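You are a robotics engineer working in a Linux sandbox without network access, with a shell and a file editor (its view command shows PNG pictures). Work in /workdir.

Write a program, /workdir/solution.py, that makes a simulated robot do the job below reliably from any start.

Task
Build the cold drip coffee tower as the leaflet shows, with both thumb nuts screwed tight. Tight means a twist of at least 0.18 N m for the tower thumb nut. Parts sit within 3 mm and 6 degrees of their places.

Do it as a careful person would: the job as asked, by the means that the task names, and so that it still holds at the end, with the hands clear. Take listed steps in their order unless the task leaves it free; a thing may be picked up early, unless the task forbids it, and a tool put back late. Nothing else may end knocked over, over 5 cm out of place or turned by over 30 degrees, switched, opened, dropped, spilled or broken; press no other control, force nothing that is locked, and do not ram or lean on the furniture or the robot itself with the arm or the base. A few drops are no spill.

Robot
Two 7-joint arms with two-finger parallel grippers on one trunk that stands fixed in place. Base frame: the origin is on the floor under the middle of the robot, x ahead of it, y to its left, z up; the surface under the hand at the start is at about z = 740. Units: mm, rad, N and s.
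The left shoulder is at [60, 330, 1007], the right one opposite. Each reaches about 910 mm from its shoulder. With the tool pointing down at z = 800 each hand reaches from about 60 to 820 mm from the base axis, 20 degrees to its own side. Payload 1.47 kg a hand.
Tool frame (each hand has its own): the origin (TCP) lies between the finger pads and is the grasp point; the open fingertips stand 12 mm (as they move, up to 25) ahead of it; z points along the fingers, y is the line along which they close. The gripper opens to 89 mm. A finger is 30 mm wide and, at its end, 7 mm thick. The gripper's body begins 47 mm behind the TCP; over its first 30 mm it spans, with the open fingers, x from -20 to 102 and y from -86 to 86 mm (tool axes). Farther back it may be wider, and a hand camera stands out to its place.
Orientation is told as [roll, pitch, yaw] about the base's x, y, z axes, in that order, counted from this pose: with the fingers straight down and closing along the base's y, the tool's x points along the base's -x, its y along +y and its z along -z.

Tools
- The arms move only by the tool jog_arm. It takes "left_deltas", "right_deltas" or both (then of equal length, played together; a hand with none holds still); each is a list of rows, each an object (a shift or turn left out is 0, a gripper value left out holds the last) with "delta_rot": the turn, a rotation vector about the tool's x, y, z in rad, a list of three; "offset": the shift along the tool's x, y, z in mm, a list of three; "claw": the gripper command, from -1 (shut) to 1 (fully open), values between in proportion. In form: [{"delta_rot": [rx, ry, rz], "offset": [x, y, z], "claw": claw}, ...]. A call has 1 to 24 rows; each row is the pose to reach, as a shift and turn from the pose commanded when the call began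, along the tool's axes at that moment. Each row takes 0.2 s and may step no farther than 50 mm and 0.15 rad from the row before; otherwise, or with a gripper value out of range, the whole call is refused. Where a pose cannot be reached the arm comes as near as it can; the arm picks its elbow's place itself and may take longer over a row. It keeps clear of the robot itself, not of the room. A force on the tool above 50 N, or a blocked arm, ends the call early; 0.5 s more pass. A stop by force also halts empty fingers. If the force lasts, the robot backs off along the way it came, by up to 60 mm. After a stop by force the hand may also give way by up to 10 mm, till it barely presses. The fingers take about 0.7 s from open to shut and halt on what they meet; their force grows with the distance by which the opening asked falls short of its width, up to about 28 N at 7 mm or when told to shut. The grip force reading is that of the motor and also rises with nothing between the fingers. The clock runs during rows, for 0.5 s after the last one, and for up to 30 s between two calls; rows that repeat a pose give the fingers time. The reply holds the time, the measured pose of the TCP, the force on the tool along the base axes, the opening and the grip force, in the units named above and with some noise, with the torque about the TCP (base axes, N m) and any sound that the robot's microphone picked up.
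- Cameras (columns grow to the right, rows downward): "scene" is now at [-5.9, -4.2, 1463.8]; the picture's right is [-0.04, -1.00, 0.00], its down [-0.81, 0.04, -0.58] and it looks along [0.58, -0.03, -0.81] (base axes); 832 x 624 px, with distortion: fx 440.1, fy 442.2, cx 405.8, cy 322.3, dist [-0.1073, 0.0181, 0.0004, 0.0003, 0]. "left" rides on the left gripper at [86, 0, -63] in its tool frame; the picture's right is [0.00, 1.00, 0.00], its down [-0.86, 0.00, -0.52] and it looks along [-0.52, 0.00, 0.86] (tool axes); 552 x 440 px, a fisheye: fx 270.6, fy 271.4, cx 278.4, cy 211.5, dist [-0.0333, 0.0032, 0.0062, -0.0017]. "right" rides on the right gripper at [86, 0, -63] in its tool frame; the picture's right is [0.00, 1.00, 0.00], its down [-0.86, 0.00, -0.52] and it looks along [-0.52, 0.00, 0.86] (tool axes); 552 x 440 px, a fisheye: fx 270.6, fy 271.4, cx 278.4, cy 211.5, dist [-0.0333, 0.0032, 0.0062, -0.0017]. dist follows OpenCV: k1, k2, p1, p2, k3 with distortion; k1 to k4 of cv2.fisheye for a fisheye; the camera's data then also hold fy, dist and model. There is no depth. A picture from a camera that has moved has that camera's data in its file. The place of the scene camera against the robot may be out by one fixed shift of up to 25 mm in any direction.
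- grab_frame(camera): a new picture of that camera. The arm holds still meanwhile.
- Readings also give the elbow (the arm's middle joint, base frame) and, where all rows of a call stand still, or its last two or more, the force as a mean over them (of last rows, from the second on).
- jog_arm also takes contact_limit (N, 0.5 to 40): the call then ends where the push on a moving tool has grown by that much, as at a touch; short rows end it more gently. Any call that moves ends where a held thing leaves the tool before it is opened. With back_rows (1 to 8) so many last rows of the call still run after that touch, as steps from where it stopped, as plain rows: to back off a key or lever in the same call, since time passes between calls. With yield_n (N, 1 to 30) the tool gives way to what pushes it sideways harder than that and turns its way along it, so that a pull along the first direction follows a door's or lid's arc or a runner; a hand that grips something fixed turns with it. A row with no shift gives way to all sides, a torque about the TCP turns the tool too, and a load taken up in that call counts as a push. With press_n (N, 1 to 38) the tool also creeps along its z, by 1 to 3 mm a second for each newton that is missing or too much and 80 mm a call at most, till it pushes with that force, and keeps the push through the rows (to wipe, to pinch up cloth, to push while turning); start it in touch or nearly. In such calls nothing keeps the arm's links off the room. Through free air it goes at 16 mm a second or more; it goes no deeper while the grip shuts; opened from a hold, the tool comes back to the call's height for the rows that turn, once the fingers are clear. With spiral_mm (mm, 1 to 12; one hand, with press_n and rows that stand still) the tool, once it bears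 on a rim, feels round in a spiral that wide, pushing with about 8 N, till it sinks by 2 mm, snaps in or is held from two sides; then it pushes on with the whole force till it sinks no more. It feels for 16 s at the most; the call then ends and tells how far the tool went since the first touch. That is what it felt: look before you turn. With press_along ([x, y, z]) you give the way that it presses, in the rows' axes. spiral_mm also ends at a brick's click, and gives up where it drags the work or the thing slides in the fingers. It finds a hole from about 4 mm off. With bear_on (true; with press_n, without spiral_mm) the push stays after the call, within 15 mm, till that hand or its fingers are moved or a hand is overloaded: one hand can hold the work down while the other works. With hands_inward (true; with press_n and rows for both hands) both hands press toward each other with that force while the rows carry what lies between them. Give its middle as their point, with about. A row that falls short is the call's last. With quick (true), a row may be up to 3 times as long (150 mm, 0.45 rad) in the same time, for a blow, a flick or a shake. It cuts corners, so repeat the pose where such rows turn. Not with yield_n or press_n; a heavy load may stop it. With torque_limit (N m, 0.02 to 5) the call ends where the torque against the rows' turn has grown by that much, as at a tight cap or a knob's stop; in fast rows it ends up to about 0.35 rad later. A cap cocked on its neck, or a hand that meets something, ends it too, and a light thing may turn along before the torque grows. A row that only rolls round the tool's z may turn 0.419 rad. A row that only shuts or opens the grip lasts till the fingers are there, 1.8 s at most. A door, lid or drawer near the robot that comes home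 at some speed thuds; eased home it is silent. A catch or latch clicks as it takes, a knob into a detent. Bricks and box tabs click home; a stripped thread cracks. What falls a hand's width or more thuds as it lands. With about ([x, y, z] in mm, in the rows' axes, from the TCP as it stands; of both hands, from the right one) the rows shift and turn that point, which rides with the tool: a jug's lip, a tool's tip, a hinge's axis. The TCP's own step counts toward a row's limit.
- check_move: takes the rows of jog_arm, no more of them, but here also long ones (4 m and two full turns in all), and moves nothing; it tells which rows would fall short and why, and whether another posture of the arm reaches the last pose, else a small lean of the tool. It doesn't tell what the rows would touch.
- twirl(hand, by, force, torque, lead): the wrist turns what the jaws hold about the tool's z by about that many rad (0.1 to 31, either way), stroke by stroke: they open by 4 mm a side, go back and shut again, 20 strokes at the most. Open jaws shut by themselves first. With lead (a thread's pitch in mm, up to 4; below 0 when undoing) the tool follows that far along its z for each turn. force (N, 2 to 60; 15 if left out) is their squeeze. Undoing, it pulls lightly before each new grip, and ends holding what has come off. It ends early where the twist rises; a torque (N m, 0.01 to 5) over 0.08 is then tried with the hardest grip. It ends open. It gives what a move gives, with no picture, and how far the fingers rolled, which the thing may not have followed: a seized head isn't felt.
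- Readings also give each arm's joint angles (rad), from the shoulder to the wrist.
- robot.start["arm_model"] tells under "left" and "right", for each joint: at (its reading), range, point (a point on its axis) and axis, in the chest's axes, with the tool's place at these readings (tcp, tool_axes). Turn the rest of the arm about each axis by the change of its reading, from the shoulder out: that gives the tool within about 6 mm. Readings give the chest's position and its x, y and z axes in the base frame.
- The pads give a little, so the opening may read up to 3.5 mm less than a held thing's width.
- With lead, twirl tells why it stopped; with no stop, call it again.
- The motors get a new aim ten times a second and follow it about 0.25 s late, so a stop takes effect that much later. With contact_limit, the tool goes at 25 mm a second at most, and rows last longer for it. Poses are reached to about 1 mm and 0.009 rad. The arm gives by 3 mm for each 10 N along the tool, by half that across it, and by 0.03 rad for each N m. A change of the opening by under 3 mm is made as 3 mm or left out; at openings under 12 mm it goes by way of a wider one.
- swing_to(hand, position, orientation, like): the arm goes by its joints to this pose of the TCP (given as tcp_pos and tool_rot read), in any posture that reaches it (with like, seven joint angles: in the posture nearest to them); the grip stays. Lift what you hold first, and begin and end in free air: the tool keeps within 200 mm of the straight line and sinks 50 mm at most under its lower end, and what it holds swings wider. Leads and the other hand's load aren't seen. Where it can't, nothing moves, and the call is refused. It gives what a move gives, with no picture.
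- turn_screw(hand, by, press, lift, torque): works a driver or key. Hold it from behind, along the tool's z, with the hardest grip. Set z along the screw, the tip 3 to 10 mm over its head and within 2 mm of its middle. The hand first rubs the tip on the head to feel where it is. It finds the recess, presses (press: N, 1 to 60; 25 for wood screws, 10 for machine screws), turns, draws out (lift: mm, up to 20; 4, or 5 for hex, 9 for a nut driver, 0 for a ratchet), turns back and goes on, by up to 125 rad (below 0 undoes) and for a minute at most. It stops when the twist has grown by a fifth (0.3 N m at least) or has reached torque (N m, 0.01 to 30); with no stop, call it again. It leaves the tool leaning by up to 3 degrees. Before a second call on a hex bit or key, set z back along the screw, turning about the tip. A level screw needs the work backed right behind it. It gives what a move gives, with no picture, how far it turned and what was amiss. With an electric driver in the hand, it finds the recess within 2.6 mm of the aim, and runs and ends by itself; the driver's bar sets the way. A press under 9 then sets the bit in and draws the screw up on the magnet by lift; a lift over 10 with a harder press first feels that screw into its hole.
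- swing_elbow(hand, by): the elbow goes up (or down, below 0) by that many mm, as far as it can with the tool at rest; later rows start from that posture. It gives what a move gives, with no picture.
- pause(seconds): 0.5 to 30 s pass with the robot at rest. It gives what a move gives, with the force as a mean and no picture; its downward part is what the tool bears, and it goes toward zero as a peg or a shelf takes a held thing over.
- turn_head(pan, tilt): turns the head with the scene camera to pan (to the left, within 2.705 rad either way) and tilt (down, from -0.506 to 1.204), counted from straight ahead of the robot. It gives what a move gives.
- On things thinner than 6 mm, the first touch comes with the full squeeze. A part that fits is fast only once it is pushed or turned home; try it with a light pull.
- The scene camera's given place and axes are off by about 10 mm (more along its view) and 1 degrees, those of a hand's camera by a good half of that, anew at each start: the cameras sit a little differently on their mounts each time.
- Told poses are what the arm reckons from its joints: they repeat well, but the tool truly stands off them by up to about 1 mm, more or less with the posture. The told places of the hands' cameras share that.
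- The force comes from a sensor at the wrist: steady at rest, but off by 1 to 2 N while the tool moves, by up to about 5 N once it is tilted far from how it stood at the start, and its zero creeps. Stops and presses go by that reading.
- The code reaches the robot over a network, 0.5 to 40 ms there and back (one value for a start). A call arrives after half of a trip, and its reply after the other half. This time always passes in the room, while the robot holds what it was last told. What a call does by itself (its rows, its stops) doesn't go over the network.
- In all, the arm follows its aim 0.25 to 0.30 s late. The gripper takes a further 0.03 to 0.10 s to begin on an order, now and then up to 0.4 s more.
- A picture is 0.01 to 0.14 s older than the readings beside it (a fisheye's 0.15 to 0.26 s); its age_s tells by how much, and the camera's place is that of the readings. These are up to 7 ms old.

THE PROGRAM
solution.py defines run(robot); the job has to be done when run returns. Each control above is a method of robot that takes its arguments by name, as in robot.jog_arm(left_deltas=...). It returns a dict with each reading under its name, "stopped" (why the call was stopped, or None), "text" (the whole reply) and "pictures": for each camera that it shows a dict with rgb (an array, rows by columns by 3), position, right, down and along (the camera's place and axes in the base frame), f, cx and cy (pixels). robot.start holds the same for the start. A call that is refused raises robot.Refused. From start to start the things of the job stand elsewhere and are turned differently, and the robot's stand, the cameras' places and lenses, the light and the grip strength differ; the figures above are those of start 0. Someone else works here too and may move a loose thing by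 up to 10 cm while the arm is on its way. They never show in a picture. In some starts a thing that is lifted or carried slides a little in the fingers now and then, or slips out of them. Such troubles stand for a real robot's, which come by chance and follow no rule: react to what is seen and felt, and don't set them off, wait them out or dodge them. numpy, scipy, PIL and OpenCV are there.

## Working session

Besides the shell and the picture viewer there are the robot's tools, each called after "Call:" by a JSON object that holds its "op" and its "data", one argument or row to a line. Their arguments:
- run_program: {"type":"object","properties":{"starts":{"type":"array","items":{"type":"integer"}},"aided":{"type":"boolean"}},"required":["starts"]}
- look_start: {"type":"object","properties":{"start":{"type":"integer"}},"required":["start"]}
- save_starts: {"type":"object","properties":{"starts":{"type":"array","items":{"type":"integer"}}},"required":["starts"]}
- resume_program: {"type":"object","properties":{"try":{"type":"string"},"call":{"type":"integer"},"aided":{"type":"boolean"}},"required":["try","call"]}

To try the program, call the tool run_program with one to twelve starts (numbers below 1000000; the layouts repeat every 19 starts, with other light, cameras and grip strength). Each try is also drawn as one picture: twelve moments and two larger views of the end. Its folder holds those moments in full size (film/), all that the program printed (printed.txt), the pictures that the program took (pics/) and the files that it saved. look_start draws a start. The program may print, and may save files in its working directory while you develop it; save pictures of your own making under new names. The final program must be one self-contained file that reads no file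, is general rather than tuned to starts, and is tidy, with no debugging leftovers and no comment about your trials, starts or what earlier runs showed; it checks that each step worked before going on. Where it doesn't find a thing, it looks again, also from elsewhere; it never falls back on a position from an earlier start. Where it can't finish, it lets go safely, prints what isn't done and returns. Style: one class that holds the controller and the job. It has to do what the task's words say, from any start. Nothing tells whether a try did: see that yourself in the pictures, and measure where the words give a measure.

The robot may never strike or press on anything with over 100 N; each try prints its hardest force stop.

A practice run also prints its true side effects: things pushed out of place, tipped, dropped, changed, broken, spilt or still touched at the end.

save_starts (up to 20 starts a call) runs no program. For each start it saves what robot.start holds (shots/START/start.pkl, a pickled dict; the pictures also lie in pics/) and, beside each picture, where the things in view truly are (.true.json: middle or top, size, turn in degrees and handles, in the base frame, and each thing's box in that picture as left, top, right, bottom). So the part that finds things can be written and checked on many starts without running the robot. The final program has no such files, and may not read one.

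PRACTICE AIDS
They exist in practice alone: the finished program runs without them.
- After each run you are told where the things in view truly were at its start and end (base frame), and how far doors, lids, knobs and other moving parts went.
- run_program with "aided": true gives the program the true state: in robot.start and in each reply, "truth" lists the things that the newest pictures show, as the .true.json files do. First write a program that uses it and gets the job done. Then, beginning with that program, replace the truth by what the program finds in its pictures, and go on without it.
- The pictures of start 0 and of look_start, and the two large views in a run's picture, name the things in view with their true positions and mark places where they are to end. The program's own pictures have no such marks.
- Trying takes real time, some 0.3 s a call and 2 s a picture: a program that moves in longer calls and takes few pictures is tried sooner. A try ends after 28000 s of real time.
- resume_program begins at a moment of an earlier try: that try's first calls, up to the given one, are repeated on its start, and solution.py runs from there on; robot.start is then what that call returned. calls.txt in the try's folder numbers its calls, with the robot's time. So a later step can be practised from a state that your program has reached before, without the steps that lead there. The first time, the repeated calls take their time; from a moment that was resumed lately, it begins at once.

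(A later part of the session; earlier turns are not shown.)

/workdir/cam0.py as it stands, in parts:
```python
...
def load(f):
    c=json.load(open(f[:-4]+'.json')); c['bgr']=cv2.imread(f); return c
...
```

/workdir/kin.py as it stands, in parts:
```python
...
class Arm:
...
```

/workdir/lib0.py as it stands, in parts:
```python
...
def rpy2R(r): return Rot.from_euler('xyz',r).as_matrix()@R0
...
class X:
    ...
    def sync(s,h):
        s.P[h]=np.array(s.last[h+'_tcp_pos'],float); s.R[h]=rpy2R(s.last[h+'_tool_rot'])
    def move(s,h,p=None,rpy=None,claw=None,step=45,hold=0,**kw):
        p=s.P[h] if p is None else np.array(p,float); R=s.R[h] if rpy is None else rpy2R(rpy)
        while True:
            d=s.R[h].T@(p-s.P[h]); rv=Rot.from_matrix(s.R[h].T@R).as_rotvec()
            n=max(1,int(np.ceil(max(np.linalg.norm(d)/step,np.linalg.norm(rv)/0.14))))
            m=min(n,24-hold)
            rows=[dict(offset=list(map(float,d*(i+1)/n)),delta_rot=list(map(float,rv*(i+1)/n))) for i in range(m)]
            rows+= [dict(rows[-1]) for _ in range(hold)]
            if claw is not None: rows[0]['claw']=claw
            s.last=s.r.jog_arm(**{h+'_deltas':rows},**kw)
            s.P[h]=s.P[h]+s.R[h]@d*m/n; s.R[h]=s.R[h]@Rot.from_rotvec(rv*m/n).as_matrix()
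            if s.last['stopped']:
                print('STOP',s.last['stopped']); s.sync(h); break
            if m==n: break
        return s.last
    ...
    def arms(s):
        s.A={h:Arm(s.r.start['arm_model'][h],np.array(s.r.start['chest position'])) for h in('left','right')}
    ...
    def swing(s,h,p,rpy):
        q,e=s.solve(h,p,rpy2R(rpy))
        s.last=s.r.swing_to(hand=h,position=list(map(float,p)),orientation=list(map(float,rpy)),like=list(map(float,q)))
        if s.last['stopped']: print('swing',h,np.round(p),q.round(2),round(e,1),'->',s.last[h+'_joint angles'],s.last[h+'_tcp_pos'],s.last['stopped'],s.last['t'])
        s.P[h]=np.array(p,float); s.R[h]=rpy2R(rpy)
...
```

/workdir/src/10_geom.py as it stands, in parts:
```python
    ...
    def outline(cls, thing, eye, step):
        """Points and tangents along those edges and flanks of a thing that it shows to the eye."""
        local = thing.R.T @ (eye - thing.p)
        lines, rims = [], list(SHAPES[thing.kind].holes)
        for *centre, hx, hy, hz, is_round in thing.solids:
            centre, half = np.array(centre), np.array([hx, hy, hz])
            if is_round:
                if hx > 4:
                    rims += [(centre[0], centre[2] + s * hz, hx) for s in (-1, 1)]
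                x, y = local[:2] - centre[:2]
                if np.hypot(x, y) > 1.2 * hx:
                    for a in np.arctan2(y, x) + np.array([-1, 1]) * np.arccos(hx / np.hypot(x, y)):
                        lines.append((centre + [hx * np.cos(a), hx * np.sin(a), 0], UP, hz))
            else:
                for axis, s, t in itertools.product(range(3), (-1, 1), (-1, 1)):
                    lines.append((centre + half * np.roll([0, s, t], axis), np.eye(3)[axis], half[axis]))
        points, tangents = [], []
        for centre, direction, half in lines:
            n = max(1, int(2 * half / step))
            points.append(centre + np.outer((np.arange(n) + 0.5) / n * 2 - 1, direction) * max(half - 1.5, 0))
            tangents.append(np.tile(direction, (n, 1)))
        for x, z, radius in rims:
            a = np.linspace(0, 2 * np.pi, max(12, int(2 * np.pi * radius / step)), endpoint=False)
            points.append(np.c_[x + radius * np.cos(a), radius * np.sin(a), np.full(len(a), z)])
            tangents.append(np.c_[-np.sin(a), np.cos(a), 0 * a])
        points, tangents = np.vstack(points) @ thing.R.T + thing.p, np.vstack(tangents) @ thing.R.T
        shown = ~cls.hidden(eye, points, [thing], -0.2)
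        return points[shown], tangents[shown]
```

View /workdir/start0/pics/000_scene.png

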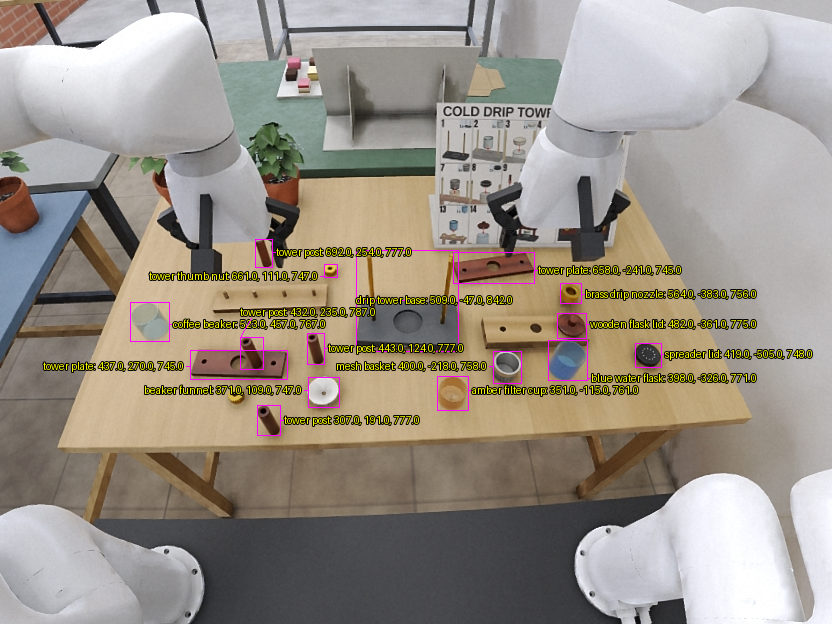

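```bash
cd /workdir && cat > e3.py <<'EOF'
def run(robot):
    x=X(robot); x.arms()
    for h,s in(('left',1),('right',-1)): x.move(h,[x.P[h][0],x.P[h][1],1100])
    for h,s in(('left',1),('right',-1)): x.swing(h,[300,400*s,1100],[0,0,np.pi])
    def cl(w): return w/44.5-1
    def sh(h,tag): print(tag,x.last[h+'_tcp_pos'],'F',x.last[h+'_contact_force'],'T',x.last[h+'_wrist_torque'],'w',x.last[h+'_grip_width'],x.last['stopped'],x.last['t'])
    def job(h,name,src,D,dst,yaw0,yaw1,tilt=0,drop=40,rel=True):
        R=rpy2R([0,-tilt,yaw0])
        x.swing(h,[src[0],src[1],1020],[0,-tilt,yaw0]); x.move(h,[src[0],src[1],src[2]+60],claw=cl(min(D+16,89)))
        x.move(h,src,step=20); x.move(h,claw=-1,hold=3); sh(h,name+' grip')
        x.move(h,[src[0],src[1],1050])
        x.swing(h,[dst[0],dst[1],1050],[0,-tilt,yaw1])
        x.move(h,[dst[0],dst[1],dst[2]+drop],step=30,hold=2); sh(h,' above'); robot.grab_frame(camera=h)
        x.move(h,[dst[0],dst[1],dst[2]-3],step=max(3,(drop+3)/23),contact_limit=6); sh(h,' down to %d'%dst[2])
        if rel:
            x.move(h,claw=cl(min(D+12,89)),hold=3); x.move(h,[x.P[h][0],x.P[h][1],1060])
    pi=np.pi; C=[509,-47]; A=[502.1,-112.6]; B=[515.9,18.6]; y=np.radians(-96)
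    job('left','beaker',[523,457,783],54,C+[798],pi,y-0.55,drop=15)
    job('left','funnel',[371,109,756],54,C+[821],pi,y-0.55,drop=15)
    job('left','post1',[443,124,805],20,B+[825],0.0,0.0,0.75,drop=195)
    job('left','post2',[432,235,815],20,A+[825],0.0,0.0,0.72,drop=195)
    robot.grab_frame(camera='scene')
    u=np.array([np.cos(y),np.sin(y)]); y0=np.radians(-94); u0=np.array([np.cos(y0),np.sin(y0)])
    job('left','plate1',list(np.array([437,270])+15*u0)+[758],52,list(C+15*u)+[853],y0,y,drop=120)
    robot.grab_frame(camera='scene')
EOF
cat lib0.py kin.py e3.py > solution.py
```

```text
(no output)
```

Call:
{"op": "run_program", "data": {
  "starts": [0],
  "aided": true
}}

```text
start 0: the program crashed; ended at 74 s after 43 calls; force stops 0; side effects: drip post4 is still touched; picture: runs/010_start0/film.png
truly, at the start (base frame, mm): drip tower base middle [509.0, -47.0, 842.0], turned -96.0 degrees; coffee beaker middle [523.0, 457.0, 767.0], turned 58.0 degrees; beaker funnel middle [371.0, 109.0, 747.0], turned 177.0 degrees; amber filter cup middle [351.0, -115.0, 761.0], turned -4.0 degrees; mesh basket middle [400.0, -218.0, 758.0], turned 19.0 degrees; spreader lid middle [419.0, -505.0, 748.0], turned 18.0 degrees; brass drip nozzle middle [564.0, -383.0, 756.0], turned -107.0 degrees; blue water flask middle [398.0, -326.0, 771.0], turned 105.0 degrees; wooden flask lid middle [482.0, -361.0, 775.0], turned -90.0 degrees; tower post middle [443.0, 124.0, 777.0], turned -5.0 degrees; tower post middle [307.0, 191.0, 777.0], turned -175.0 degrees; tower post middle [692.0, 254.0, 777.0], turned 36.0 degrees; tower post middle [432.0, 235.0, 787.0], turned 7.0 degrees; tower plate middle [437.0, 270.0, 745.0], turned -94.0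 degrees; tower plate middle [658.0, -241.0, 745.0], turned -81.0 degrees; tower thumb nut middle [661.0, 111.0, 747.0], turned -5.0 degrees
truly, at the end (base frame, mm): drip tower base middle [509.0, -47.0, 842.0], turned -96.0 degrees; coffee beaker middle [508.0, -47.0, 785.0], turned 109.0 degrees; beaker funnel middle [508.0, -47.0, 818.0], turned -131.0 degrees; amber filter cup middle [351.0, -115.0, 761.0], turned -4.0 degrees; mesh basket middle [400.0, -218.0, 758.0], turned 19.0 degrees; spreader lid middle [419.0, -505.0, 748.0], turned 18.0 degrees; brass drip nozzle middle [564.0, -383.0, 756.0], turned -107.0 degrees; blue water flask middle [398.0, -326.0, 771.0], turned 105.0 degrees; wooden flask lid middle [482.0, -361.0, 775.0], turned -90.0 degrees; tower post middle [515.0, 18.0, 799.0], turned -36.0 degrees; tower post middle [307.0, 191.0, 777.0], turned -175.0 degrees; tower post middle [692.0, 254.0, 777.0], turned 36.0 degrees; tower post middle [431.0, 236.0, 1023.0], turned 5.0 degrees; tower plate middle [437.0, 270.0, 745.0], turned -94.0 degrees; tower plate middle [658.0, -241.0, 745.0], turned -81.0 degrees; tower thumb nut middle [661.0, 111.0, 747.0], turned -5.0 degrees
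force on the tool changed by as much as was asked; the commanded pose now lies on the row's line, as far along as the tool got 24.8
funnel grip [372.4, 107.3, 762.9] F [-3.3, 3.5, 19.1] T [0.11, 0.25, -0.02] w 53.7 None 35.7
 above [508.9, -46.9, 836.9] F [0.2, -0.3, -0.3] T [0.02, 0.02, 0.0] w 53.7 None 43.1
STOP stopped in row 3 (left hand): the force on the tool changed by as much as was asked; the commanded pose now lies on the row's line, as far along as the tool got
 down to 821 [508.9, -47.6, 835.7] F [0.1, 0.1, -0.7] T [-0.01, 0.03, -0.01] w 53.7 stopped in row 3 (left hand): the force on the tool changed by as much as was asked; the commanded pose now lies on the row's line, as far along as the tool got 44.3
post1 grip [442.5, 123.1, 804.9] F [-0.3, 0.6, 0.1] T [-0.13, 0.05, -0.08] w 19.1 None 56.8
 above [515.9, 19.0, 1020.0] F [-0.6, 0.6, 0.0] T [-0.13, 0.02, -0.06] w 19.1 None 61.0
STOP stopped in row 3 (left hand): the force on the tool changed by as much as was asked; the commanded pose now lies on the row's line, as far along as the tool got
 down to 825 [515.3, 17.8, 1007.9] F [-0.9, 0.6, 0.0] T [-0.16, 0.06, -0.09] w 19.1 stopped in row 3 (left hand): the force on the tool changed by as much as was asked; the commanded pose now lies on the row's line, as far along as the tool got 62.6
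post2 grip [432.3, 234.7, 814.8] F [-0.2, 0.7, 0.0] T [-0.14, 0.05, -0.08] w 19.1 None 71.9
Traceback (most recent call last):
  File "solution.py", line 97, in run
    job('left','post2',[432,235,815],20,A+[825],0.0,0.0,0.72,drop=195)
    ~~~^^^^^^^^^^^^^^^^^^^^^^^^^^^^^^^^^^^^^^^^^^^^^^^^^^^^^^^^^^^^^^^
  File "solution.py", line 88, in job
    x.swing(h,[dst[0],dst[1],1050],[0,-tilt,yaw1])
    ~~~~~~~^^^^^^^^^^^^^^^^^^^^^^^^^^^^^^^^^^^^^^^
  File "solution.py", line 38, in swing
    s.last=s.r.swing_to(hand=h,position=list(map(float,p)),orientation=list(map(float,rpy)),like=list(map(float,q)))
           ~~~~~~~~~~~~^^^^^^^^^^^^^^^^^^^^^^^^^^^^^^^^^^^^^^^^^^^^^^^^^^^^^^^^^^^^^^^^^^^^^^^^^^^^^^^^^^^^^^^^^^^^^
Refused: it found no way there; nothing moved
```

```bash
cd /workdir && ls runs | tail -3 && cut -c1-200 runs/010_start0/printed.txt | head -20; cut -c1-220 runs/010_start0/calls.txt | sed -n 1,45p
```

```text
009_start8
009_start9
010_start0
beaker grip [523.4, 456.8, 783.0] F [0.0, 0.2, -0.1] T [-0.04, 0.0, 0.01] w 53.2 None 14.2
 above [509.1, -46.8, 812.8] F [0.2, 0.2, -1.0] T [-0.04, 0.04, -0.01] w 53.2 None 23.1
STOP stopped in row 6 (left hand): the force on the tool changed by as much as was asked; the commanded pose now lies on the row's line, as far along as the tool got
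 down to 798 [509.4, -47.8, 804.3] F [-0.2, 0.1, -0.9] T [-0.04, 0.1, 0.0] w 53.2 stopped in row 6 (left hand): the force on the tool changed by as much as was asked; the commanded pose now lies on th
funnel grip [372.4, 107.3, 762.9] F [-3.3, 3.5, 19.1] T [0.11, 0.25, -0.02] w 53.7 None 35.7
 above [508.9, -46.9, 836.9] F [0.2, -0.3, -0.3] T [0.02, 0.02, 0.0] w 53.7 None 43.1
STOP stopped in row 3 (left hand): the force on the tool changed by as much as was asked; the commanded pose now lies on the row's line, as far along as the tool got
 down to 821 [508.9, -47.6, 835.7] F [0.1, 0.1, -0.7] T [-0.01, 0.03, -0.01] w 53.7 stopped in row 3 (left hand): the force on the tool changed by as much as was asked; the commanded pose now lies on 
post1 grip [442.5, 123.1, 804.9] F [-0.3, 0.6, 0.1] T [-0.13, 0.05, -0.08] w 19.1 None 56.8
 above [515.9, 19.0, 1020.0] F [-0.6, 0.6, 0.0] T [-0.13, 0.02, -0.06] w 19.1 None 61.0
STOP stopped in row 3 (left hand): the force on the tool changed by as much as was asked; the commanded pose now lies on the row's line, as far along as the tool got
 down to 825 [515.3, 17.8, 1007.9] F [-0.9, 0.6, 0.0] T [-0.16, 0.06, -0.09] w 19.1 stopped in row 3 (left hand): the force on the tool changed by as much as was asked; the commanded pose now lies on 
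post2 grip [432.3, 234.7, 814.8] F [-0.2, 0.7, 0.0] T [-0.14, 0.05, -0.08] w 19.1 None 71.9
Traceback (most recent call last):
  File "solution.py", line 97, in run
    job('left','post2',[432,235,815],20,A+[825],0.0,0.0,0.72,drop=195)
1 1.0 s jog_arm
2 1.8 s jog_arm
3 5.3 s swing_to
4 8.4 s swing_to
5 10.1 s swing_to
6 11.5 s jog_arm
7 12.7 s jog_arm
8 14.2 s jog_arm
9 16.8 s jog_arm
10 19.7 s swing_to
11 23.1 s jog_arm
12 23.1 s grab_frame
13 24.8 s jog_arm
14 26.4 s jog_arm
15 29.0 s jog_arm
16 30.9 s swing_to
17 32.6 s jog_arm
18 33.9 s jog_arm
19 35.7 s jog_arm
20 38.4 s jog_arm
21 40.5 s swing_to
22 43.1 s jog_arm
23 43.1 s grab_frame
24 44.3 s jog_arm
25 45.9 s jog_arm
26 47.5 s jog_arm
27 52.3 s swing_to
28 53.6 s jog_arm
29 55.0 s jog_arm
30 56.8 s jog_arm
31 58.5 s jog_arm
32 59.8 s swing_to
33 61.0 s jog_arm
34 61.0 s grab_frame
35 62.6 s jog_arm
36 64.2 s jog_arm
37 65.2 s jog_arm
38 66.9 s swing_to
39 68.2 s jog_arm
40 70.4 s jog_arm
41 71.9 s jog_arm
42 73.7 s jog_arm
```

View /workdir/runs/010_start0/film.png

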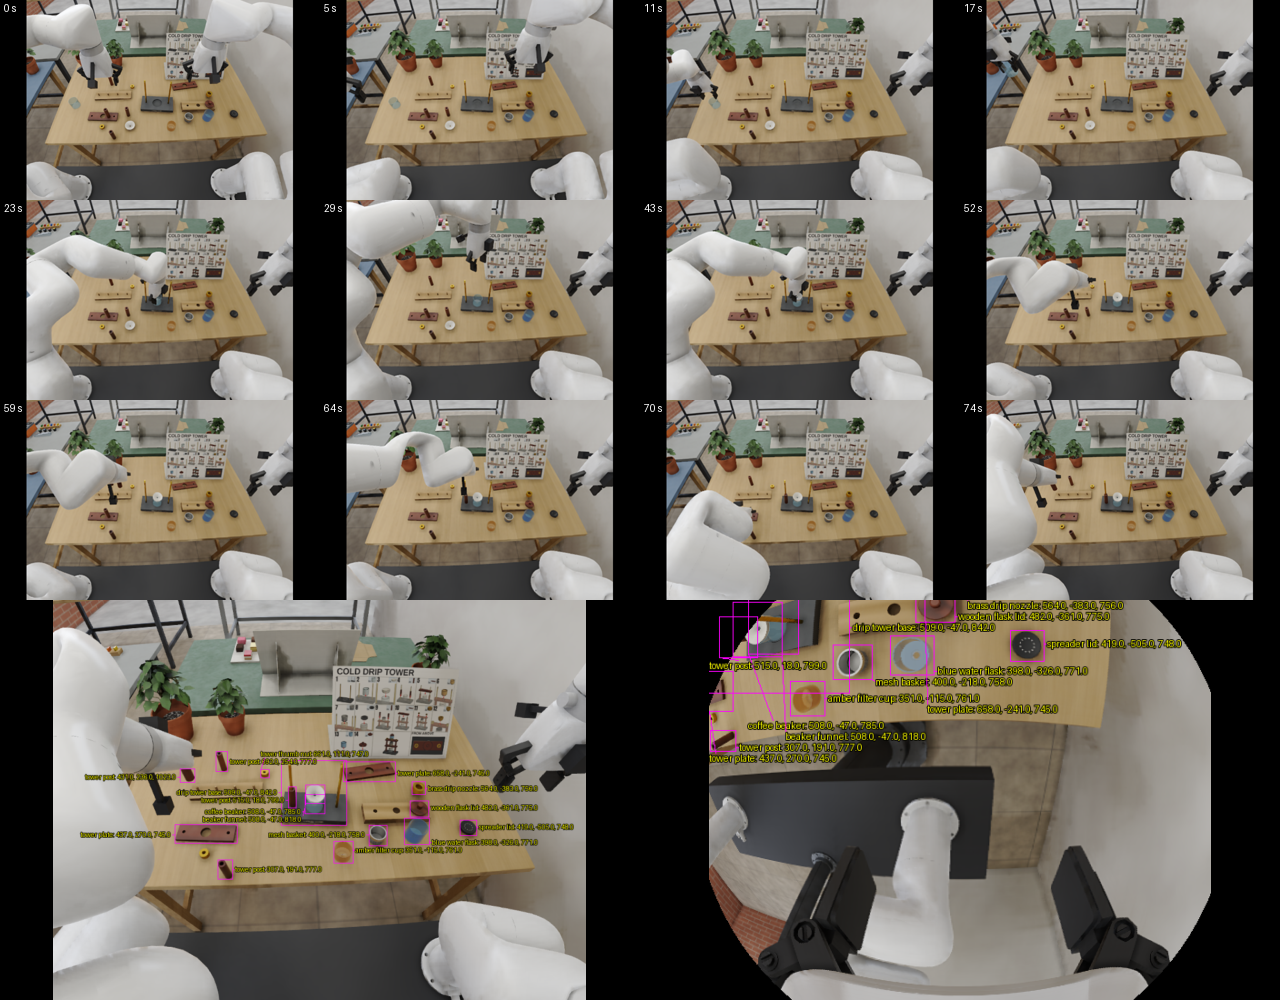

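```bash
cd /workdir
sed -i "s/print('STOP',s.last\['stopped'\]); s.sync/s.sync/" lib0.py
cat > e3.py <<'EOF'
def run(robot):
    x=X(robot); x.arms(); pi=np.pi
    for h,s in(('left',1),('right',-1)): x.move(h,[x.P[h][0],x.P[h][1],1100])
    for h,s in(('left',1),('right',-1)): x.swing(h,[300,400*s,1100],[0,0,np.pi])
    def cl(w): return w/44.5-1
    def sh(h,tag): print(tag,x.last[h+'_tcp_pos'],'F',x.last[h+'_contact_force'],'w',x.last[h+'_grip_width'],(x.last['stopped'] or '')[:20],x.last['t'])
    def tr(n):
        for t in x.last.get('truth',[]):
            if n in t['name'] and abs(t['centre'][0]-509)<20 and abs(t['centre'][1]+47)<80: print('   ',t['name'],t['centre'],t['tilt'],t['foot_top_z'])
    def job(h,name,src,gz,D,dst,foot,yaw0,yaw1,tilt=0,drop=40,z0=740,rel=True):
        tz=gz+tip(D)*np.cos(tilt) if not tilt else gz
        x.swing(h,[src[0],src[1],1000],[0,-tilt,yaw0]); x.move(h,[src[0],src[1],z0+tz+60],claw=cl(min(D+16,89)))
        x.move(h,[src[0],src[1],z0+tz],step=20); x.move(h,claw=-1,hold=3); sh(h,name+' grip')
        x.move(h,[src[0],src[1],1040])
        if abs(yaw1-yaw0)>1: x.swing(h,[dst[0],dst[1],1040],[0,-tilt,yaw1])
        else: x.move(h,[dst[0],dst[1],1040],[0,-tilt,yaw1])
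        z=foot+tz
        x.move(h,[dst[0],dst[1],z+drop],step=30,hold=2); robot.grab_frame(camera=h)
        for k in range(4):
            d=x.P[h][2]-z+3
            x.move(h,[x.P[h][0],x.P[h][1],z-3],step=max(2,d/23),contact_limit=5); sh(h,' down to %.1f'%z)
            if x.last[h+'_tcp_pos'][2]<z+1.5: break
            x.last=robot.jog_arm(**{h+'_deltas':[dict(offset=[0,0,0])]*3},press_n=6,spiral_mm=3,press_along=list(map(float,x.R[h].T@[0,0,-1.])))
            x.sync(h); sh(h,' spiral'); print('   ',[l for l in x.last['text'].split('\n') if ':' not in l[:24] or 'spiral' in l or 'sank' in l][:3])
            if x.last[h+'_tcp_pos'][2]<z+1.5: break
        if rel:
            x.move(h,claw=cl(min(D+12,89)),hold=3); x.move(h,[x.P[h][0],x.P[h][1],1060]); x.last=robot.grab_frame(camera='scene'); tr(name[:4])
    C=[509,-47]; A=[502.1,-112.6]; B=[515.9,18.6]; y=np.radians(-96)
    job('left','beaker',[523,457],35,54,C,758,pi,y-0.55,drop=12)
    job('left','funnel',[371,109],6.5,54,C,808,pi,y-0.55,drop=12)
    job('left','post1',[443,124],65,20,B,762,0.1,0.1,0.75,drop=190)
    job('left','post2',[432,235],65,20,A,762,0.5,0.1,0.72,drop=190,z0=750)
    u=np.array([np.cos(y),np.sin(y)]); y0=np.radians(-94); u0=np.array([np.cos(y0),np.sin(y0)])
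    job('left','plate',np.array([437,270])+15*u0,1.5,52,C+15*u,837,y0,y,drop=115)
EOF
cat lib0.py kin.py e3.py > solution.py
```

```text
(no output)
```

Call:
{"op": "run_program", "data": {
  "starts": [0],
  "aided": true
}}

```text
start 0: the program crashed; ended at 8 s after 4 calls; force stops 0; side effects: none; picture: runs/011_start0/film.png
truly, at the start (base frame, mm): drip tower base middle [509.0, -47.0, 842.0], turned -96.0 degrees; coffee beaker middle [523.0, 457.0, 767.0], turned 58.0 degrees; beaker funnel middle [371.0, 109.0, 747.0], turned 177.0 degrees; amber filter cup middle [351.0, -115.0, 761.0], turned -4.0 degrees; mesh basket middle [400.0, -218.0, 758.0], turned 19.0 degrees; spreader lid middle [419.0, -505.0, 748.0], turned 18.0 degrees; brass drip nozzle middle [564.0, -383.0, 756.0], turned -107.0 degrees; blue water flask middle [398.0, -326.0, 771.0], turned 105.0 degrees; wooden flask lid middle [482.0, -361.0, 775.0], turned -90.0 degrees; tower post middle [443.0, 124.0, 777.0], turned -5.0 degrees; tower post middle [307.0, 191.0, 777.0], turned -175.0 degrees; tower post middle [692.0, 254.0, 777.0], turned 36.0 degrees; tower post middle [432.0, 235.0, 787.0], turned 7.0 degrees; tower plate middle [437.0, 270.0, 745.0], turned -94.0 degrees; tower plate middle [658.0, -241.0, 745.0], turned -81.0 degrees; tower thumb nut middle [661.0, 111.0, 747.0], turned -5.0 degrees
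truly, at the end (base frame, mm): drip tower base middle [509.0, -47.0, 842.0], turned -96.0 degrees; coffee beaker middle [523.0, 457.0, 767.0], turned 58.0 degrees; beaker funnel middle [371.0, 109.0, 747.0], turned 177.0 degrees; amber filter cup middle [351.0, -115.0, 761.0], turned -4.0 degrees; mesh basket middle [400.0, -218.0, 758.0], turned 19.0 degrees; spreader lid middle [419.0, -505.0, 748.0], turned 18.0 degrees; brass drip nozzle middle [564.0, -383.0, 756.0], turned -107.0 degrees; blue water flask middle [398.0, -326.0, 771.0], turned 105.0 degrees; wooden flask lid middle [482.0, -361.0, 775.0], turned -90.0 degrees; tower post middle [443.0, 124.0, 777.0], turned -5.0 degrees; tower post middle [307.0, 191.0, 777.0], turned -175.0 degrees; tower post middle [692.0, 254.0, 777.0], turned 36.0 degrees; tower post middle [432.0, 235.0, 787.0], turned 7.0 degrees; tower plate middle [437.0, 270.0, 745.0], turned -94.0 degrees; tower plate middle [658.0, -241.0, 745.0], turned -81.0 degrees; tower thumb nut middle [661.0, 111.0, 747.0], turned -5.0 degrees
Traceback (most recent call last):
  File "solution.py", line 105, in run
    job('left','beaker',[523,457],35,54,C,758,pi,y-0.55,drop=12)
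    ~~~^^^^^^^^^^^^^^^^^^^^^^^^^^^^^^^^^^^^^^^^^^^^^^^^^^^^^^^^^
  File "solution.py", line 87, in job
    tz=gz+tip(D)*np.cos(tilt) if not tilt else gz
          ^^^
NameError: name 'tip' is not defined. Did you mean: 'zip'?
```

```bash
cd /workdir && cut -c1-420 runs/011_start0/printed.txt
```

```text
Traceback (most recent call last):
  File "solution.py", line 105, in run
    job('left','beaker',[523,457],35,54,C,758,pi,y-0.55,drop=12)
    ~~~^^^^^^^^^^^^^^^^^^^^^^^^^^^^^^^^^^^^^^^^^^^^^^^^^^^^^^^^^
  File "solution.py", line 87, in job
    tz=gz+tip(D)*np.cos(tilt) if not tilt else gz
          ^^^
NameError: name 'tip' is not defined. Did you mean: 'zip'?
```

```bash
cd /workdir && echo 'def tip(w): return np.sqrt(55**2-(w/2-8.1)**2)-29.2' >> lib0.py && cat lib0.py kin.py e3.py > solution.py && python3 -m pyflakes solution.py 2>&1 | head -3
```

```text
python3.13: No module named pyflakes
```

Call:
{"op": "run_program", "data": {
  "starts": [0],
  "aided": true
}}

```text
start 0: the program ran to its end; ended at 189 s after 72 calls; force stops 0; side effects: none; picture: runs/012_start0/film.png
truly, at the start (base frame, mm): drip tower base middle [509.0, -47.0, 842.0], turned -96.0 degrees; coffee beaker middle [523.0, 457.0, 767.0], turned 58.0 degrees; beaker funnel middle [371.0, 109.0, 747.0], turned 177.0 degrees; amber filter cup middle [351.0, -115.0, 761.0], turned -4.0 degrees; mesh basket middle [400.0, -218.0, 758.0], turned 19.0 degrees; spreader lid middle [419.0, -505.0, 748.0], turned 18.0 degrees; brass drip nozzle middle [564.0, -383.0, 756.0], turned -107.0 degrees; blue water flask middle [398.0, -326.0, 771.0], turned 105.0 degrees; wooden flask lid middle [482.0, -361.0, 775.0], turned -90.0 degrees; tower post middle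 [443.0, 124.0, 777.0], turned -5.0 degrees; tower post middle [307.0, 191.0, 777.0], turned -175.0 degrees; tower post middle [692.0, 254.0, 777.0], turned 36.0 degrees; tower post middle [432.0, 235.0, 787.0], turned 7.0 degrees; tower plate middle [437.0, 270.0, 745.0], turned -94.0 degrees; tower plate middle [658.0, -241.0, 745.0], turned -81.0 degrees; tower thumb nut middle [661.0, 111.0, 747.0], turned -5.0 degrees
truly, at the end (base frame, mm): drip tower base middle [507.0, -46.0, 842.0], turned -103.0 degrees; coffee beaker middle [507.0, -46.0, 783.0], turned 104.0 degrees; beaker funnel middle [508.0, -46.0, 812.0], turned -137.0 degrees; amber filter cup middle [351.0, -115.0, 761.0], turned -4.0 degrees; mesh basket middle [400.0, -218.0, 758.0], turned 19.0 degrees; spreader lid middle [419.0, -505.0, 748.0], turned 18.0 degrees; brass drip nozzle middle [564.0, -383.0, 756.0], turned -107.0 degrees; blue water flask middle [398.0, -326.0, 771.0], turned 105.0 degrees; wooden flask lid middle [482.0, -361.0, 775.0], turned -90.0 degrees; tower post middle [521.0, 18.0, 799.0], turned -10.0 degrees; tower post middle [307.0, 191.0, 777.0], turned -175.0 degrees; tower post middle [692.0, 254.0, 777.0], turned 36.0 degrees; tower post middle [492.0, -110.0, 799.0], turned -23.0 degrees; tower plate middle [506.0, -46.0, 842.0], turned -103.0 degrees; tower plate middle [658.0, -241.0, 745.0], turned -81.0 degrees; tower thumb nut middle [661.0, 111.0, 747.0], turned -5.0 degrees
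beaker grip [522.5, 457.3, 797.6] F [0.4, 0.2, -0.1] w 53.2  14.4
 down to 815.5 [509.3, -47.4, 819.8] F [0.0, 0.2, 0.1] w 53.2 stopped in row 8 (le 23.8
 spiral [509.3, -48.6, 813.9] F [0.3, -0.4, 0.2] w 53.2 stopped in row 3 (le 34.0
    ["left joints allow a turn about the tool's z of: [5.236, -1.92]", 'the left tool went since the first touch: [-0.2, -0.9, -5.8]', 'stopped in row 3 (left hand): it sank and bears again, or is held from two sides; the commanded pose is now the measured one']
    coffee beaker [510.0, -46.0, 783.0] 0 [756.0, 811.0]
funnel grip [370.8, 108.7, 769.0] F [0.1, 0.1, -0.1] w 53.9  43.7
 down to 837.0 [509.1, -47.2, 834.3] F [-0.1, 0.0, 0.0] w 53.9  52.2
    beaker funnel [510.0, -46.0, 812.0] 0 [805.0, 820.0]
post1 grip [443.6, 124.4, 805.0] F [-0.6, 0.4, 0.1] w 19.6  64.5
 down to 827.0 [515.9, 18.3, 827.1] F [-0.7, 0.0, 0.7] w 19.6 stopped in row 23 (l 78.9
    tower post [515.0, 20.0, 799.0] 0 [762.0, 837.0]
post2 grip [432.1, 234.9, 814.9] F [0.0, -0.4, 0.2] w 19.6  88.1
 down to 827.0 [502.0, -113.0, 827.3] F [-0.7, -0.3, 0.7] w 19.6 stopped in row 23 (l 101.6
    tower post [515.0, 20.0, 799.0] 0 [762.0, 837.0]
    tower post [502.0, -112.0, 799.0] 0 [762.0, 837.0]
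plate grip [435.8, 254.9, 764.7] F [-1.0, 0.3, 1.9] w 51.9  113.9
 down to 861.3 [507.6, -61.9, 956.8] F [-0.5, 0.0, -0.2] w 51.9 stopped in row 6 (le 121.6
 spiral [506.7, -63.0, 877.3] F [-0.4, -0.9, -0.8] w 51.9  132.9
    ["left joints allow a turn about the tool's z of: [5.76, -0.873]", 'the left tool went since the first touch: [-1.2, -0.7, -79.3]']
 down to 861.3 [506.8, -63.1, 870.5] F [-0.8, 0.3, 0.0] w 51.9 stopped in row 6 (le 134.6
 spiral [510.0, -62.4, 869.7] F [-4.9, -4.0, 0.7] w 51.9  151.8
    ["left joints allow a turn about the tool's z of: [5.76, -0.873]", 'the left tool went since the first touch: [3.1, 0.5, -0.7]']
 down to 861.3 [509.8, -62.3, 869.6] F [-1.1, 0.0, 0.2] w 51.9 stopped in row 3 (le 153.0
 spiral [510.6, -62.1, 870.5] F [-8.1, -2.5, 7.3] w 51.9  170.2
    ["left joints allow a turn about the tool's z of: [5.76, -0.873]", 'the left tool went since the first touch: [0.6, 0.2, 0.8]']
 down to 861.3 [508.5, -62.2, 869.8] F [-2.7, 0.5, 0.1] w 51.9 stopped in row 3 (le 171.4
 spiral [501.8, -61.6, 869.8] F [4.2, -2.0, 0.2] w 51.9  185.6
    ["left joints allow a turn about the tool's z of: [5.76, -0.873]", 'the left tool went since the first touch: [-6.9, 0.7, -0.2]']
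    tower plate [506.0, -46.0, 842.0] 0 [837.0, 847.0]
```

```bash
cd /workdir && python3 - <<'EOF'
s=open('e3.py').read()
head=s[:s.index("    C=[509")]
head=head.replace("    for h,s in(('left',1),('right',-1)): x.move(h,[x.P[h][0],x.P[h][1],1100])\n","").replace("x.arms();","x.A={h:Arm(pickle.load(open('/workdir/shots/0/start.pkl','rb'))['arm_model'][h],np.array([0,0,1006.9])) for h in('left','right')};")
head=head.replace("<20 and abs","<30 and abs").replace("for k in range(4)","for k in range(2)").replace("x.move(h,[src[0],src[1],1040])","x.move(h,[src[0],src[1],H])").replace("dst[1],1040]","dst[1],H]").replace("x.P[h][1],1060]","x.P[h][1],H]").replace("def run(robot):","H=1050\ndef run(robot):\n    global H")
tail='''    C=np.array([506.6,-46]); y=np.radians(-102.8); u=np.array([np.cos(y),np.sin(y)]); A=C+66*u; B=C-66*u
    job('right','cup',[351,-115],28,48,C,839,pi,y-0.55,drop=14)
    job('right','basket',[400,-218],27,48,C,856,pi,y-0.55,drop=32)
    job('right','spreader',[419,-505],8,48,C,887,pi,y-0.55,drop=12)
    x.swing('right',[300,-400,1100],[0,0,pi])
    job('left','post3',[307,191],57,20,B,847,pi,pi,0,drop=105)
    job('left','post4',[692,254],57,20,A,847,pi,pi,0,drop=105)
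    x.swing('left',[300,400,1100],[0,0,pi])
    y0=np.radians(-81)
    job('right','plate',[658,-241],2,52,C,922,y0,y,drop=28)
    x.swing('right',[300,-400,1100],[0,0,pi])
    job('left','nut',[661,111],2.5,26,B,932,pi,pi,0,drop=20,rel=False)
'''
open('e4.py','w').write(head+tail)
EOF
cat lib0.py kin.py e4.py > solution.py; python3 -c "import solution"
```

```text
(no output)
```

Call:
{"op": "resume_program", "data": {
  "try": "012_start0",
  "call": 72,
  "aided": true
}}

```text
start 0: the program ran to its end; ended at 415 s after 93 calls; force stops 0; side effects: drip nut1 is still touched; picture: runs/013_start0/film.png
truly, at the start (base frame, mm): drip tower base middle [509.0, -47.0, 842.0], turned -96.0 degrees; coffee beaker middle [523.0, 457.0, 767.0], turned 58.0 degrees; beaker funnel middle [371.0, 109.0, 747.0], turned 177.0 degrees; amber filter cup middle [351.0, -115.0, 761.0], turned -4.0 degrees; mesh basket middle [400.0, -218.0, 758.0], turned 19.0 degrees; spreader lid middle [419.0, -505.0, 748.0], turned 18.0 degrees; brass drip nozzle middle [564.0, -383.0, 756.0], turned -107.0 degrees; blue water flask middle [398.0, -326.0, 771.0], turned 105.0 degrees; wooden flask lid middle [482.0, -361.0, 775.0], turned -90.0 degrees; tower post middle [443.0, 124.0, 777.0], turned -5.0 degrees; tower post middle [307.0, 191.0, 777.0], turned -175.0 degrees; tower post middle [692.0, 254.0, 777.0], turned 36.0 degrees; tower post middle [432.0, 235.0, 787.0], turned 7.0 degrees; tower plate middle [437.0, 270.0, 745.0], turned -94.0 degrees; tower plate middle [658.0, -241.0, 745.0], turned -81.0 degrees; tower thumb nut middle [661.0, 111.0, 747.0], turned -5.0 degrees
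truly, at the end (base frame, mm): drip tower base middle [514.0, -39.0, 842.0], turned -97.0 degrees; coffee beaker middle [515.0, -38.0, 783.0], turned 110.0 degrees; beaker funnel middle [515.0, -38.0, 812.0], turned -131.0 degrees; amber filter cup middle [515.0, -39.0, 860.0], turned 47.0 degrees; mesh basket middle [515.0, -38.0, 872.0], turned 70.0 degrees; spreader lid middle [515.0, -38.0, 893.0], turned 69.0 degrees; brass drip nozzle middle [564.0, -383.0, 756.0], turned -107.0 degrees; blue water flask middle [398.0, -326.0, 771.0], turned 105.0 degrees; wooden flask lid middle [482.0, -361.0, 775.0], turned -90.0 degrees; tower post middle [522.0, 27.0, 799.0], turned -5.0 degrees; tower post middle [522.0, 26.0, 884.0], turned 178.0 degrees; tower post middle [492.0, -107.0, 884.0], turned 36.0 degrees; tower post middle [506.0, -104.0, 799.0], turned -17.0 degrees; tower plate middle [514.0, -39.0, 842.0], turned -97.0 degrees; tower plate middle [506.0, -37.0, 938.0], turned -104.0 degrees; tower thumb nut middle [524.0, 22.0, 951.0], turned -2.0 degrees
] F [-0.2, -0.7, 1.9] w 47.5  245.8
    spreader lid [507.0, -46.0, 893.0] 0 [885.0, 901.0]
post3 grip [306.6, 191.1, 822.8] F [-0.3, -0.1, -0.4] w 19.1  257.1
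 down to 929.8 [520.5, 17.6, 936.4] F [-0.1, -1.6, -1.3] w 19.1 stopped in row 23 (l 268.8
 spiral [527.6, 21.1, 930.4] F [-5.0, 4.7, 5.9] w 19.1  281.4
    ["left joints allow a turn about the tool's z of: [3.84, -2.618]", 'the left tool went since the first touch: [6.8, 3.3, 0.8]']
    tower post [523.0, 23.0, 799.0] 0 [762.0, 837.0]
    tower post [523.0, 22.0, 884.0] 0 [847.0, 922.0]
    tower post [507.0, -108.0, 799.0] 0 [762.0, 837.0]
post4 grip [692.6, 253.8, 823.4] F [-0.1, 0.0, -0.5] w 19.1  291.9
 down to 929.8 [492.3, -110.7, 930.2] F [-1.0, 0.2, 4.0] w 19.1  302.7
    tower post [523.0, 23.0, 799.0] 0 [762.0, 837.0]
    tower post [523.0, 22.0, 884.0] 0 [847.0, 922.0]
    tower post [493.0, -111.0, 884.0] 0 [847.0, 922.0]
    tower post [507.0, -108.0, 799.0] 0 [762.0, 837.0]
plate grip [658.0, -240.8, 765.8] F [0.2, -0.1, -0.6] w 51.9  316.1
 down to 946.8 [507.2, -45.6, 970.1] F [-0.3, -0.5, 0.0] w 51.9 stopped in row 6 (ri 323.2
 spiral [509.7, -39.6, 960.5] F [-0.1, -0.6, -1.6] w 51.9 stopped in row 3 (ri 337.5
    ["right joints allow a turn about the tool's z of: [3.84, -2.443]", 'the right tool went since the first touch: [2.5, 6.1, -9.7]', 'stopped in row 3 (right hand): it sank and bears again, or is held from two sides; the commanded pose is now the measured one']
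 down to 946.8 [509.7, -39.3, 959.5] F [0.2, 0.1, -0.5] w 51.9 stopped in row 4 (ri 338.8
 spiral [506.3, -35.4, 958.4] F [3.2, -4.7, 4.6] w 51.9  356.0
    ["right joints allow a turn about the tool's z of: [3.84, -2.443]", 'the right tool went since the first touch: [-3.7, 4.1, -0.7]']
    tower plate [514.0, -38.0, 842.0] 0 [837.0, 847.0]
    tower plate [506.0, -37.0, 938.0] 12 [917.0, 959.0]
nut grip [661.0, 111.0, 768.8] F [0.3, 0.4, -0.1] w 25.3  371.0
 down to 960.1 [521.6, 18.6, 972.9] F [0.3, 0.0, -0.3] w 24.9 stopped in row 7 (le 379.0
 spiral [525.1, 19.1, 972.8] F [-1.3, 2.4, 5.0] w 24.9  396.2
    ["left joints allow a turn about the tool's z of: [3.84, -2.443]", 'the left tool went since the first touch: [3.4, 0.7, -0.1]']
 down to 960.1 [525.1, 18.2, 972.9] F [0.0, 0.2, 0.0] w 24.9 stopped in row 3 (le 397.4
 spiral [524.1, 21.7, 972.8] F [-2.5, -1.3, 5.8] w 24.9  414.6
    ["left joints allow a turn about the tool's z of: [3.84, -2.443]", 'the left tool went since the first touch: [-0.5, 3.5, 0.0]']
```

```bash
cd /workdir && cut -c1-200 runs/013_start0/printed.txt | grep -v "joints allow" | head -14; ls runs/013_start0/pics | grep png | tr '\n' ' '; cat runs/013_start0/calls.txt | tail -45 | tr '\n' ';'
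```

```text
cup grip [350.7, -115.2, 791.5] F [0.1, -0.2, 0.2] w 48.0  199.6
 down to 890.5 [507.1, -46.0, 890.3] F [0.3, -0.5, 2.4] w 48.0  207.6
    amber filter cup [507.0, -46.0, 860.0] 0 [839.0, 881.0]
basket grip [400.3, -218.4, 790.8] F [0.1, -0.6, -0.6] w 48.0  216.4
 down to 906.5 [506.7, -45.5, 904.9] F [0.1, 0.7, 2.4] w 48.0  225.7
    mesh basket [507.0, -46.0, 872.0] 0 [854.0, 891.0]
spreader grip [419.3, -505.3, 771.7] F [-0.2, -0.3, -0.3] w 47.5  236.3
 down to 918.5 [507.1, -45.5, 916.9] F [-0.2, -0.7, 1.9] w 47.5  245.8
    spreader lid [507.0, -46.0, 893.0] 0 [885.0, 901.0]
post3 grip [306.6, 191.1, 822.8] F [-0.3, -0.1, -0.4] w 19.1  257.1
 down to 929.8 [520.5, 17.6, 936.4] F [-0.1, -1.6, -1.3] w 19.1 stopped in row 23 (l 268.8
 spiral [527.6, 21.1, 930.4] F [-5.0, 4.7, 5.9] w 19.1  281.4
    tower post [523.0, 23.0, 799.0] 0 [762.0, 837.0]
    tower post [523.0, 22.0, 884.0] 0 [847.0, 922.0]
093_scene.png 104_right.png 109_scene.png 117_right.png 122_scene.png 131_right.png 135_scene.png 145_left.png 151_scene.png 159_left.png 164_scene.png 173_right.png 182_scene.png 191_left.png 121 281.4 s jog_arm;122 283.8 s jog_arm;123 285.0 s jog_arm;124 285.1 s grab_frame;125 287.2 s swing_to;126 289.2 s jog_arm;127 290.4 s jog_arm;128 291.9 s jog_arm;129 293.7 s jog_arm;130 296.3 s jog_arm;131 297.5 s jog_arm;132 297.5 s grab_frame;133 302.7 s jog_arm;134 304.7 s jog_arm;135 305.9 s jog_arm;136 305.9 s grab_frame;137 308.4 s swing_to;138 310.8 s swing_to;139 312.9 s jog_arm;140 314.3 s jog_arm;141 316.1 s jog_arm;142 318.0 s jog_arm;143 319.8 s jog_arm;144 321.4 s jog_arm;145 321.4 s grab_frame;146 323.2 s jog_arm;147 337.5 s jog_arm;148 338.8 s jog_arm;149 356.0 s jog_arm;150 358.8 s jog_arm;151 360.0 s jog_arm;152 360.0 s grab_frame;153 362.7 s swing_to;154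 365.8 s swing_to;155 368.0 s jog_arm;156 369.2 s jog_arm;157 371.0 s jog_arm;158 373.1 s jog_arm;159 375.3 s jog_arm;160 377.0 s jog_arm;161 377.0 s grab_frame;162 379.0 s jog_arm;163 396.2 s jog_arm;164 397.4 s jog_arm;165 414.6 s jog_arm;
```

```bash
cd /workdir
python3 - <<'EOF'
s=open('e4.py').read()
s=s.replace("""            if x.last[h+'_tcp_pos'][2]<z+1.5: break
            x.last=robot.jog""","""            if x.last[h+'_tcp_pos'][2]<z+1.5: break
            x.move(h,[x.P[h][0],x.P[h][1],max(z-3,x.P[h][2]-12)],step=1,contact_limit=5); sh(h,' again')
            if x.last[h+'_tcp_pos'][2]<z+1.5: break
            if not x.last['stopped']: continue
            x.last=robot.jog""").replace("range(2)","range(3)")
i=s.index("    job('right','cup'"); j=s.index("    job('left','post4'")
s=s[:i]+"""    h='left'; x.move(h,[x.P[h][0],x.P[h][1],927],step=1,contact_limit=5); sh(h,'post3'); x.move(h,claw=cl(32),hold=3); x.move(h,[x.P[h][0],x.P[h][1],H])
"""+s[j:]
s=s.replace("    for h,s in(('left',1),('right',-1)): x.swing(h,[300,400*s,1100],[0,0,np.pi])\n","").replace("[:3])","[1:3])").replace("B,932,pi,pi,0,drop=20,rel=False)","B,944,pi,pi,0,drop=10,rel=False)")
open('e4.py','w').write(s)
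EOF
cat lib0.py kin.py e4.py > solution.py; python3 -c "import solution"
```

```text
(no output)
```

Call:
{"op": "resume_program", "data": {
  "try": "013_start0",
  "call": 120,
  "aided": true
}}

```text
start 0: the program ran to its end; ended at 336 s after 39 calls; force stops 0; side effects: drip nut1 is still touched; picture: runs/014_start0/film.png
truly, at the start (base frame, mm): drip tower base middle [509.0, -47.0, 842.0], turned -96.0 degrees; coffee beaker middle [523.0, 457.0, 767.0], turned 58.0 degrees; beaker funnel middle [371.0, 109.0, 747.0], turned 177.0 degrees; amber filter cup middle [351.0, -115.0, 761.0], turned -4.0 degrees; mesh basket middle [400.0, -218.0, 758.0], turned 19.0 degrees; spreader lid middle [419.0, -505.0, 748.0], turned 18.0 degrees; brass drip nozzle middle [564.0, -383.0, 756.0], turned -107.0 degrees; blue water flask middle [398.0, -326.0, 771.0], turned 105.0 degrees; wooden flask lid middle [482.0, -361.0, 775.0], turned -90.0 degrees; tower post middle [443.0, 124.0, 777.0], turned -5.0 degrees; tower post middle [307.0, 191.0, 777.0], turned -175.0 degrees; tower post middle [692.0, 254.0, 777.0], turned 36.0 degrees; tower post middle [432.0, 235.0, 787.0], turned 7.0 degrees; tower plate middle [437.0, 270.0, 745.0], turned -94.0 degrees; tower plate middle [658.0, -241.0, 745.0], turned -81.0 degrees; tower thumb nut middle [661.0, 111.0, 747.0], turned -5.0 degrees
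truly, at the end (base frame, mm): drip tower base middle [507.0, -46.0, 842.0], turned -103.0 degrees; coffee beaker middle [507.0, -46.0, 783.0], turned 104.0 degrees; beaker funnel middle [508.0, -46.0, 812.0], turned -137.0 degrees; amber filter cup middle [507.0, -46.0, 860.0], turned 42.0 degrees; mesh basket middle [507.0, -45.0, 872.0], turned 64.0 degrees; spreader lid middle [507.0, -46.0, 893.0], turned 64.0 degrees; brass drip nozzle middle [564.0, -383.0, 756.0], turned -107.0 degrees; blue water flask middle [398.0, -326.0, 771.0], turned 105.0 degrees; wooden flask lid middle [482.0, -361.0, 775.0], turned -90.0 degrees; tower post middle [521.0, 18.0, 799.0], turned -10.0 degrees; tower post middle [521.0, 18.0, 884.0], turned -177.0 degrees; tower post middle [492.0, -111.0, 884.0], turned 37.0 degrees; tower post middle [492.0, -110.0, 799.0], turned -23.0 degrees; tower plate middle [507.0, -46.0, 842.0], turned -103.0 degrees; tower plate middle [507.0, -46.0, 927.0], turned -103.0 degrees; tower thumb nut middle [521.0, 19.0, 949.0], turned -4.0 degrees
post3 [520.7, 17.8, 929.6] F [-0.5, -2.7, 1.8] w 19.1  271.4
post4 grip [692.4, 254.0, 823.2] F [-0.3, 0.0, -0.5] w 19.1  281.0
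 down to 929.8 [491.6, -111.3, 940.1] F [-0.4, -1.3, -1.3] w 18.7 stopped in row 22 (l 291.8
 again [491.8, -111.2, 929.9] F [-2.6, -1.7, 2.1] w 18.7  295.0
    tower post [521.0, 18.0, 799.0] 0 [762.0, 837.0]
    tower post [521.0, 18.0, 884.0] 0 [847.0, 922.0]
    tower post [492.0, -111.0, 884.0] 0 [847.0, 922.0]
    tower post [492.0, -110.0, 799.0] 0 [762.0, 837.0]
plate grip [658.4, -240.8, 765.8] F [-0.5, -0.2, -0.9] w 51.9  308.4
 down to 946.8 [507.4, -45.6, 947.8] F [0.0, -0.2, -0.2] w 51.9 stopped in row 16 (r 317.8
    tower plate [507.0, -46.0, 842.0] 0 [837.0, 847.0]
    tower plate [507.0, -46.0, 927.0] 0 [922.0, 932.0]
nut grip [661.0, 111.2, 767.9] F [0.3, 0.0, -0.3] w 25.3  328.9
 down to 972.1 [521.2, 18.1, 970.0] F [0.4, -0.7, 1.0] w 25.3  336.2
```

```bash
cd /workdir && python3 - <<'EOF'
s=open('e4.py').read()
i=s.index("    h='left'; x.move")
s=s[:i]+"""    h='left'
    def txt(): print('   ',[l[:260] for l in x.last['text'].split('\\n') if l.split(':')[0] not in x.last and not l.startswith(('right','chest','head'))])
    x.move(h,[x.P[h][0],x.P[h][1],x.P[h][2]-6],step=0.5,contact_limit=5); sh(h,'nut down'); tr('nut')
    for by in (6.28,12.56,31,31):
        x.last=robot.twirl(hand=h,by=by,force=15,torque=0.3,lead=1.25); sh(h,'twirl'); txt(); print(x.last[h+'_tool_rot'],x.last[h+'_wrist_torque'])
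        x.last=robot.grab_frame(camera=h); tr('nut')
"""
open('e5.py','w').write(s)
EOF
cat lib0.py kin.py e5.py > solution.py; python3 -c "import solution"; tail -1 runs/014_start0/calls.txt
```

```text
159 336.2 s jog_arm
```

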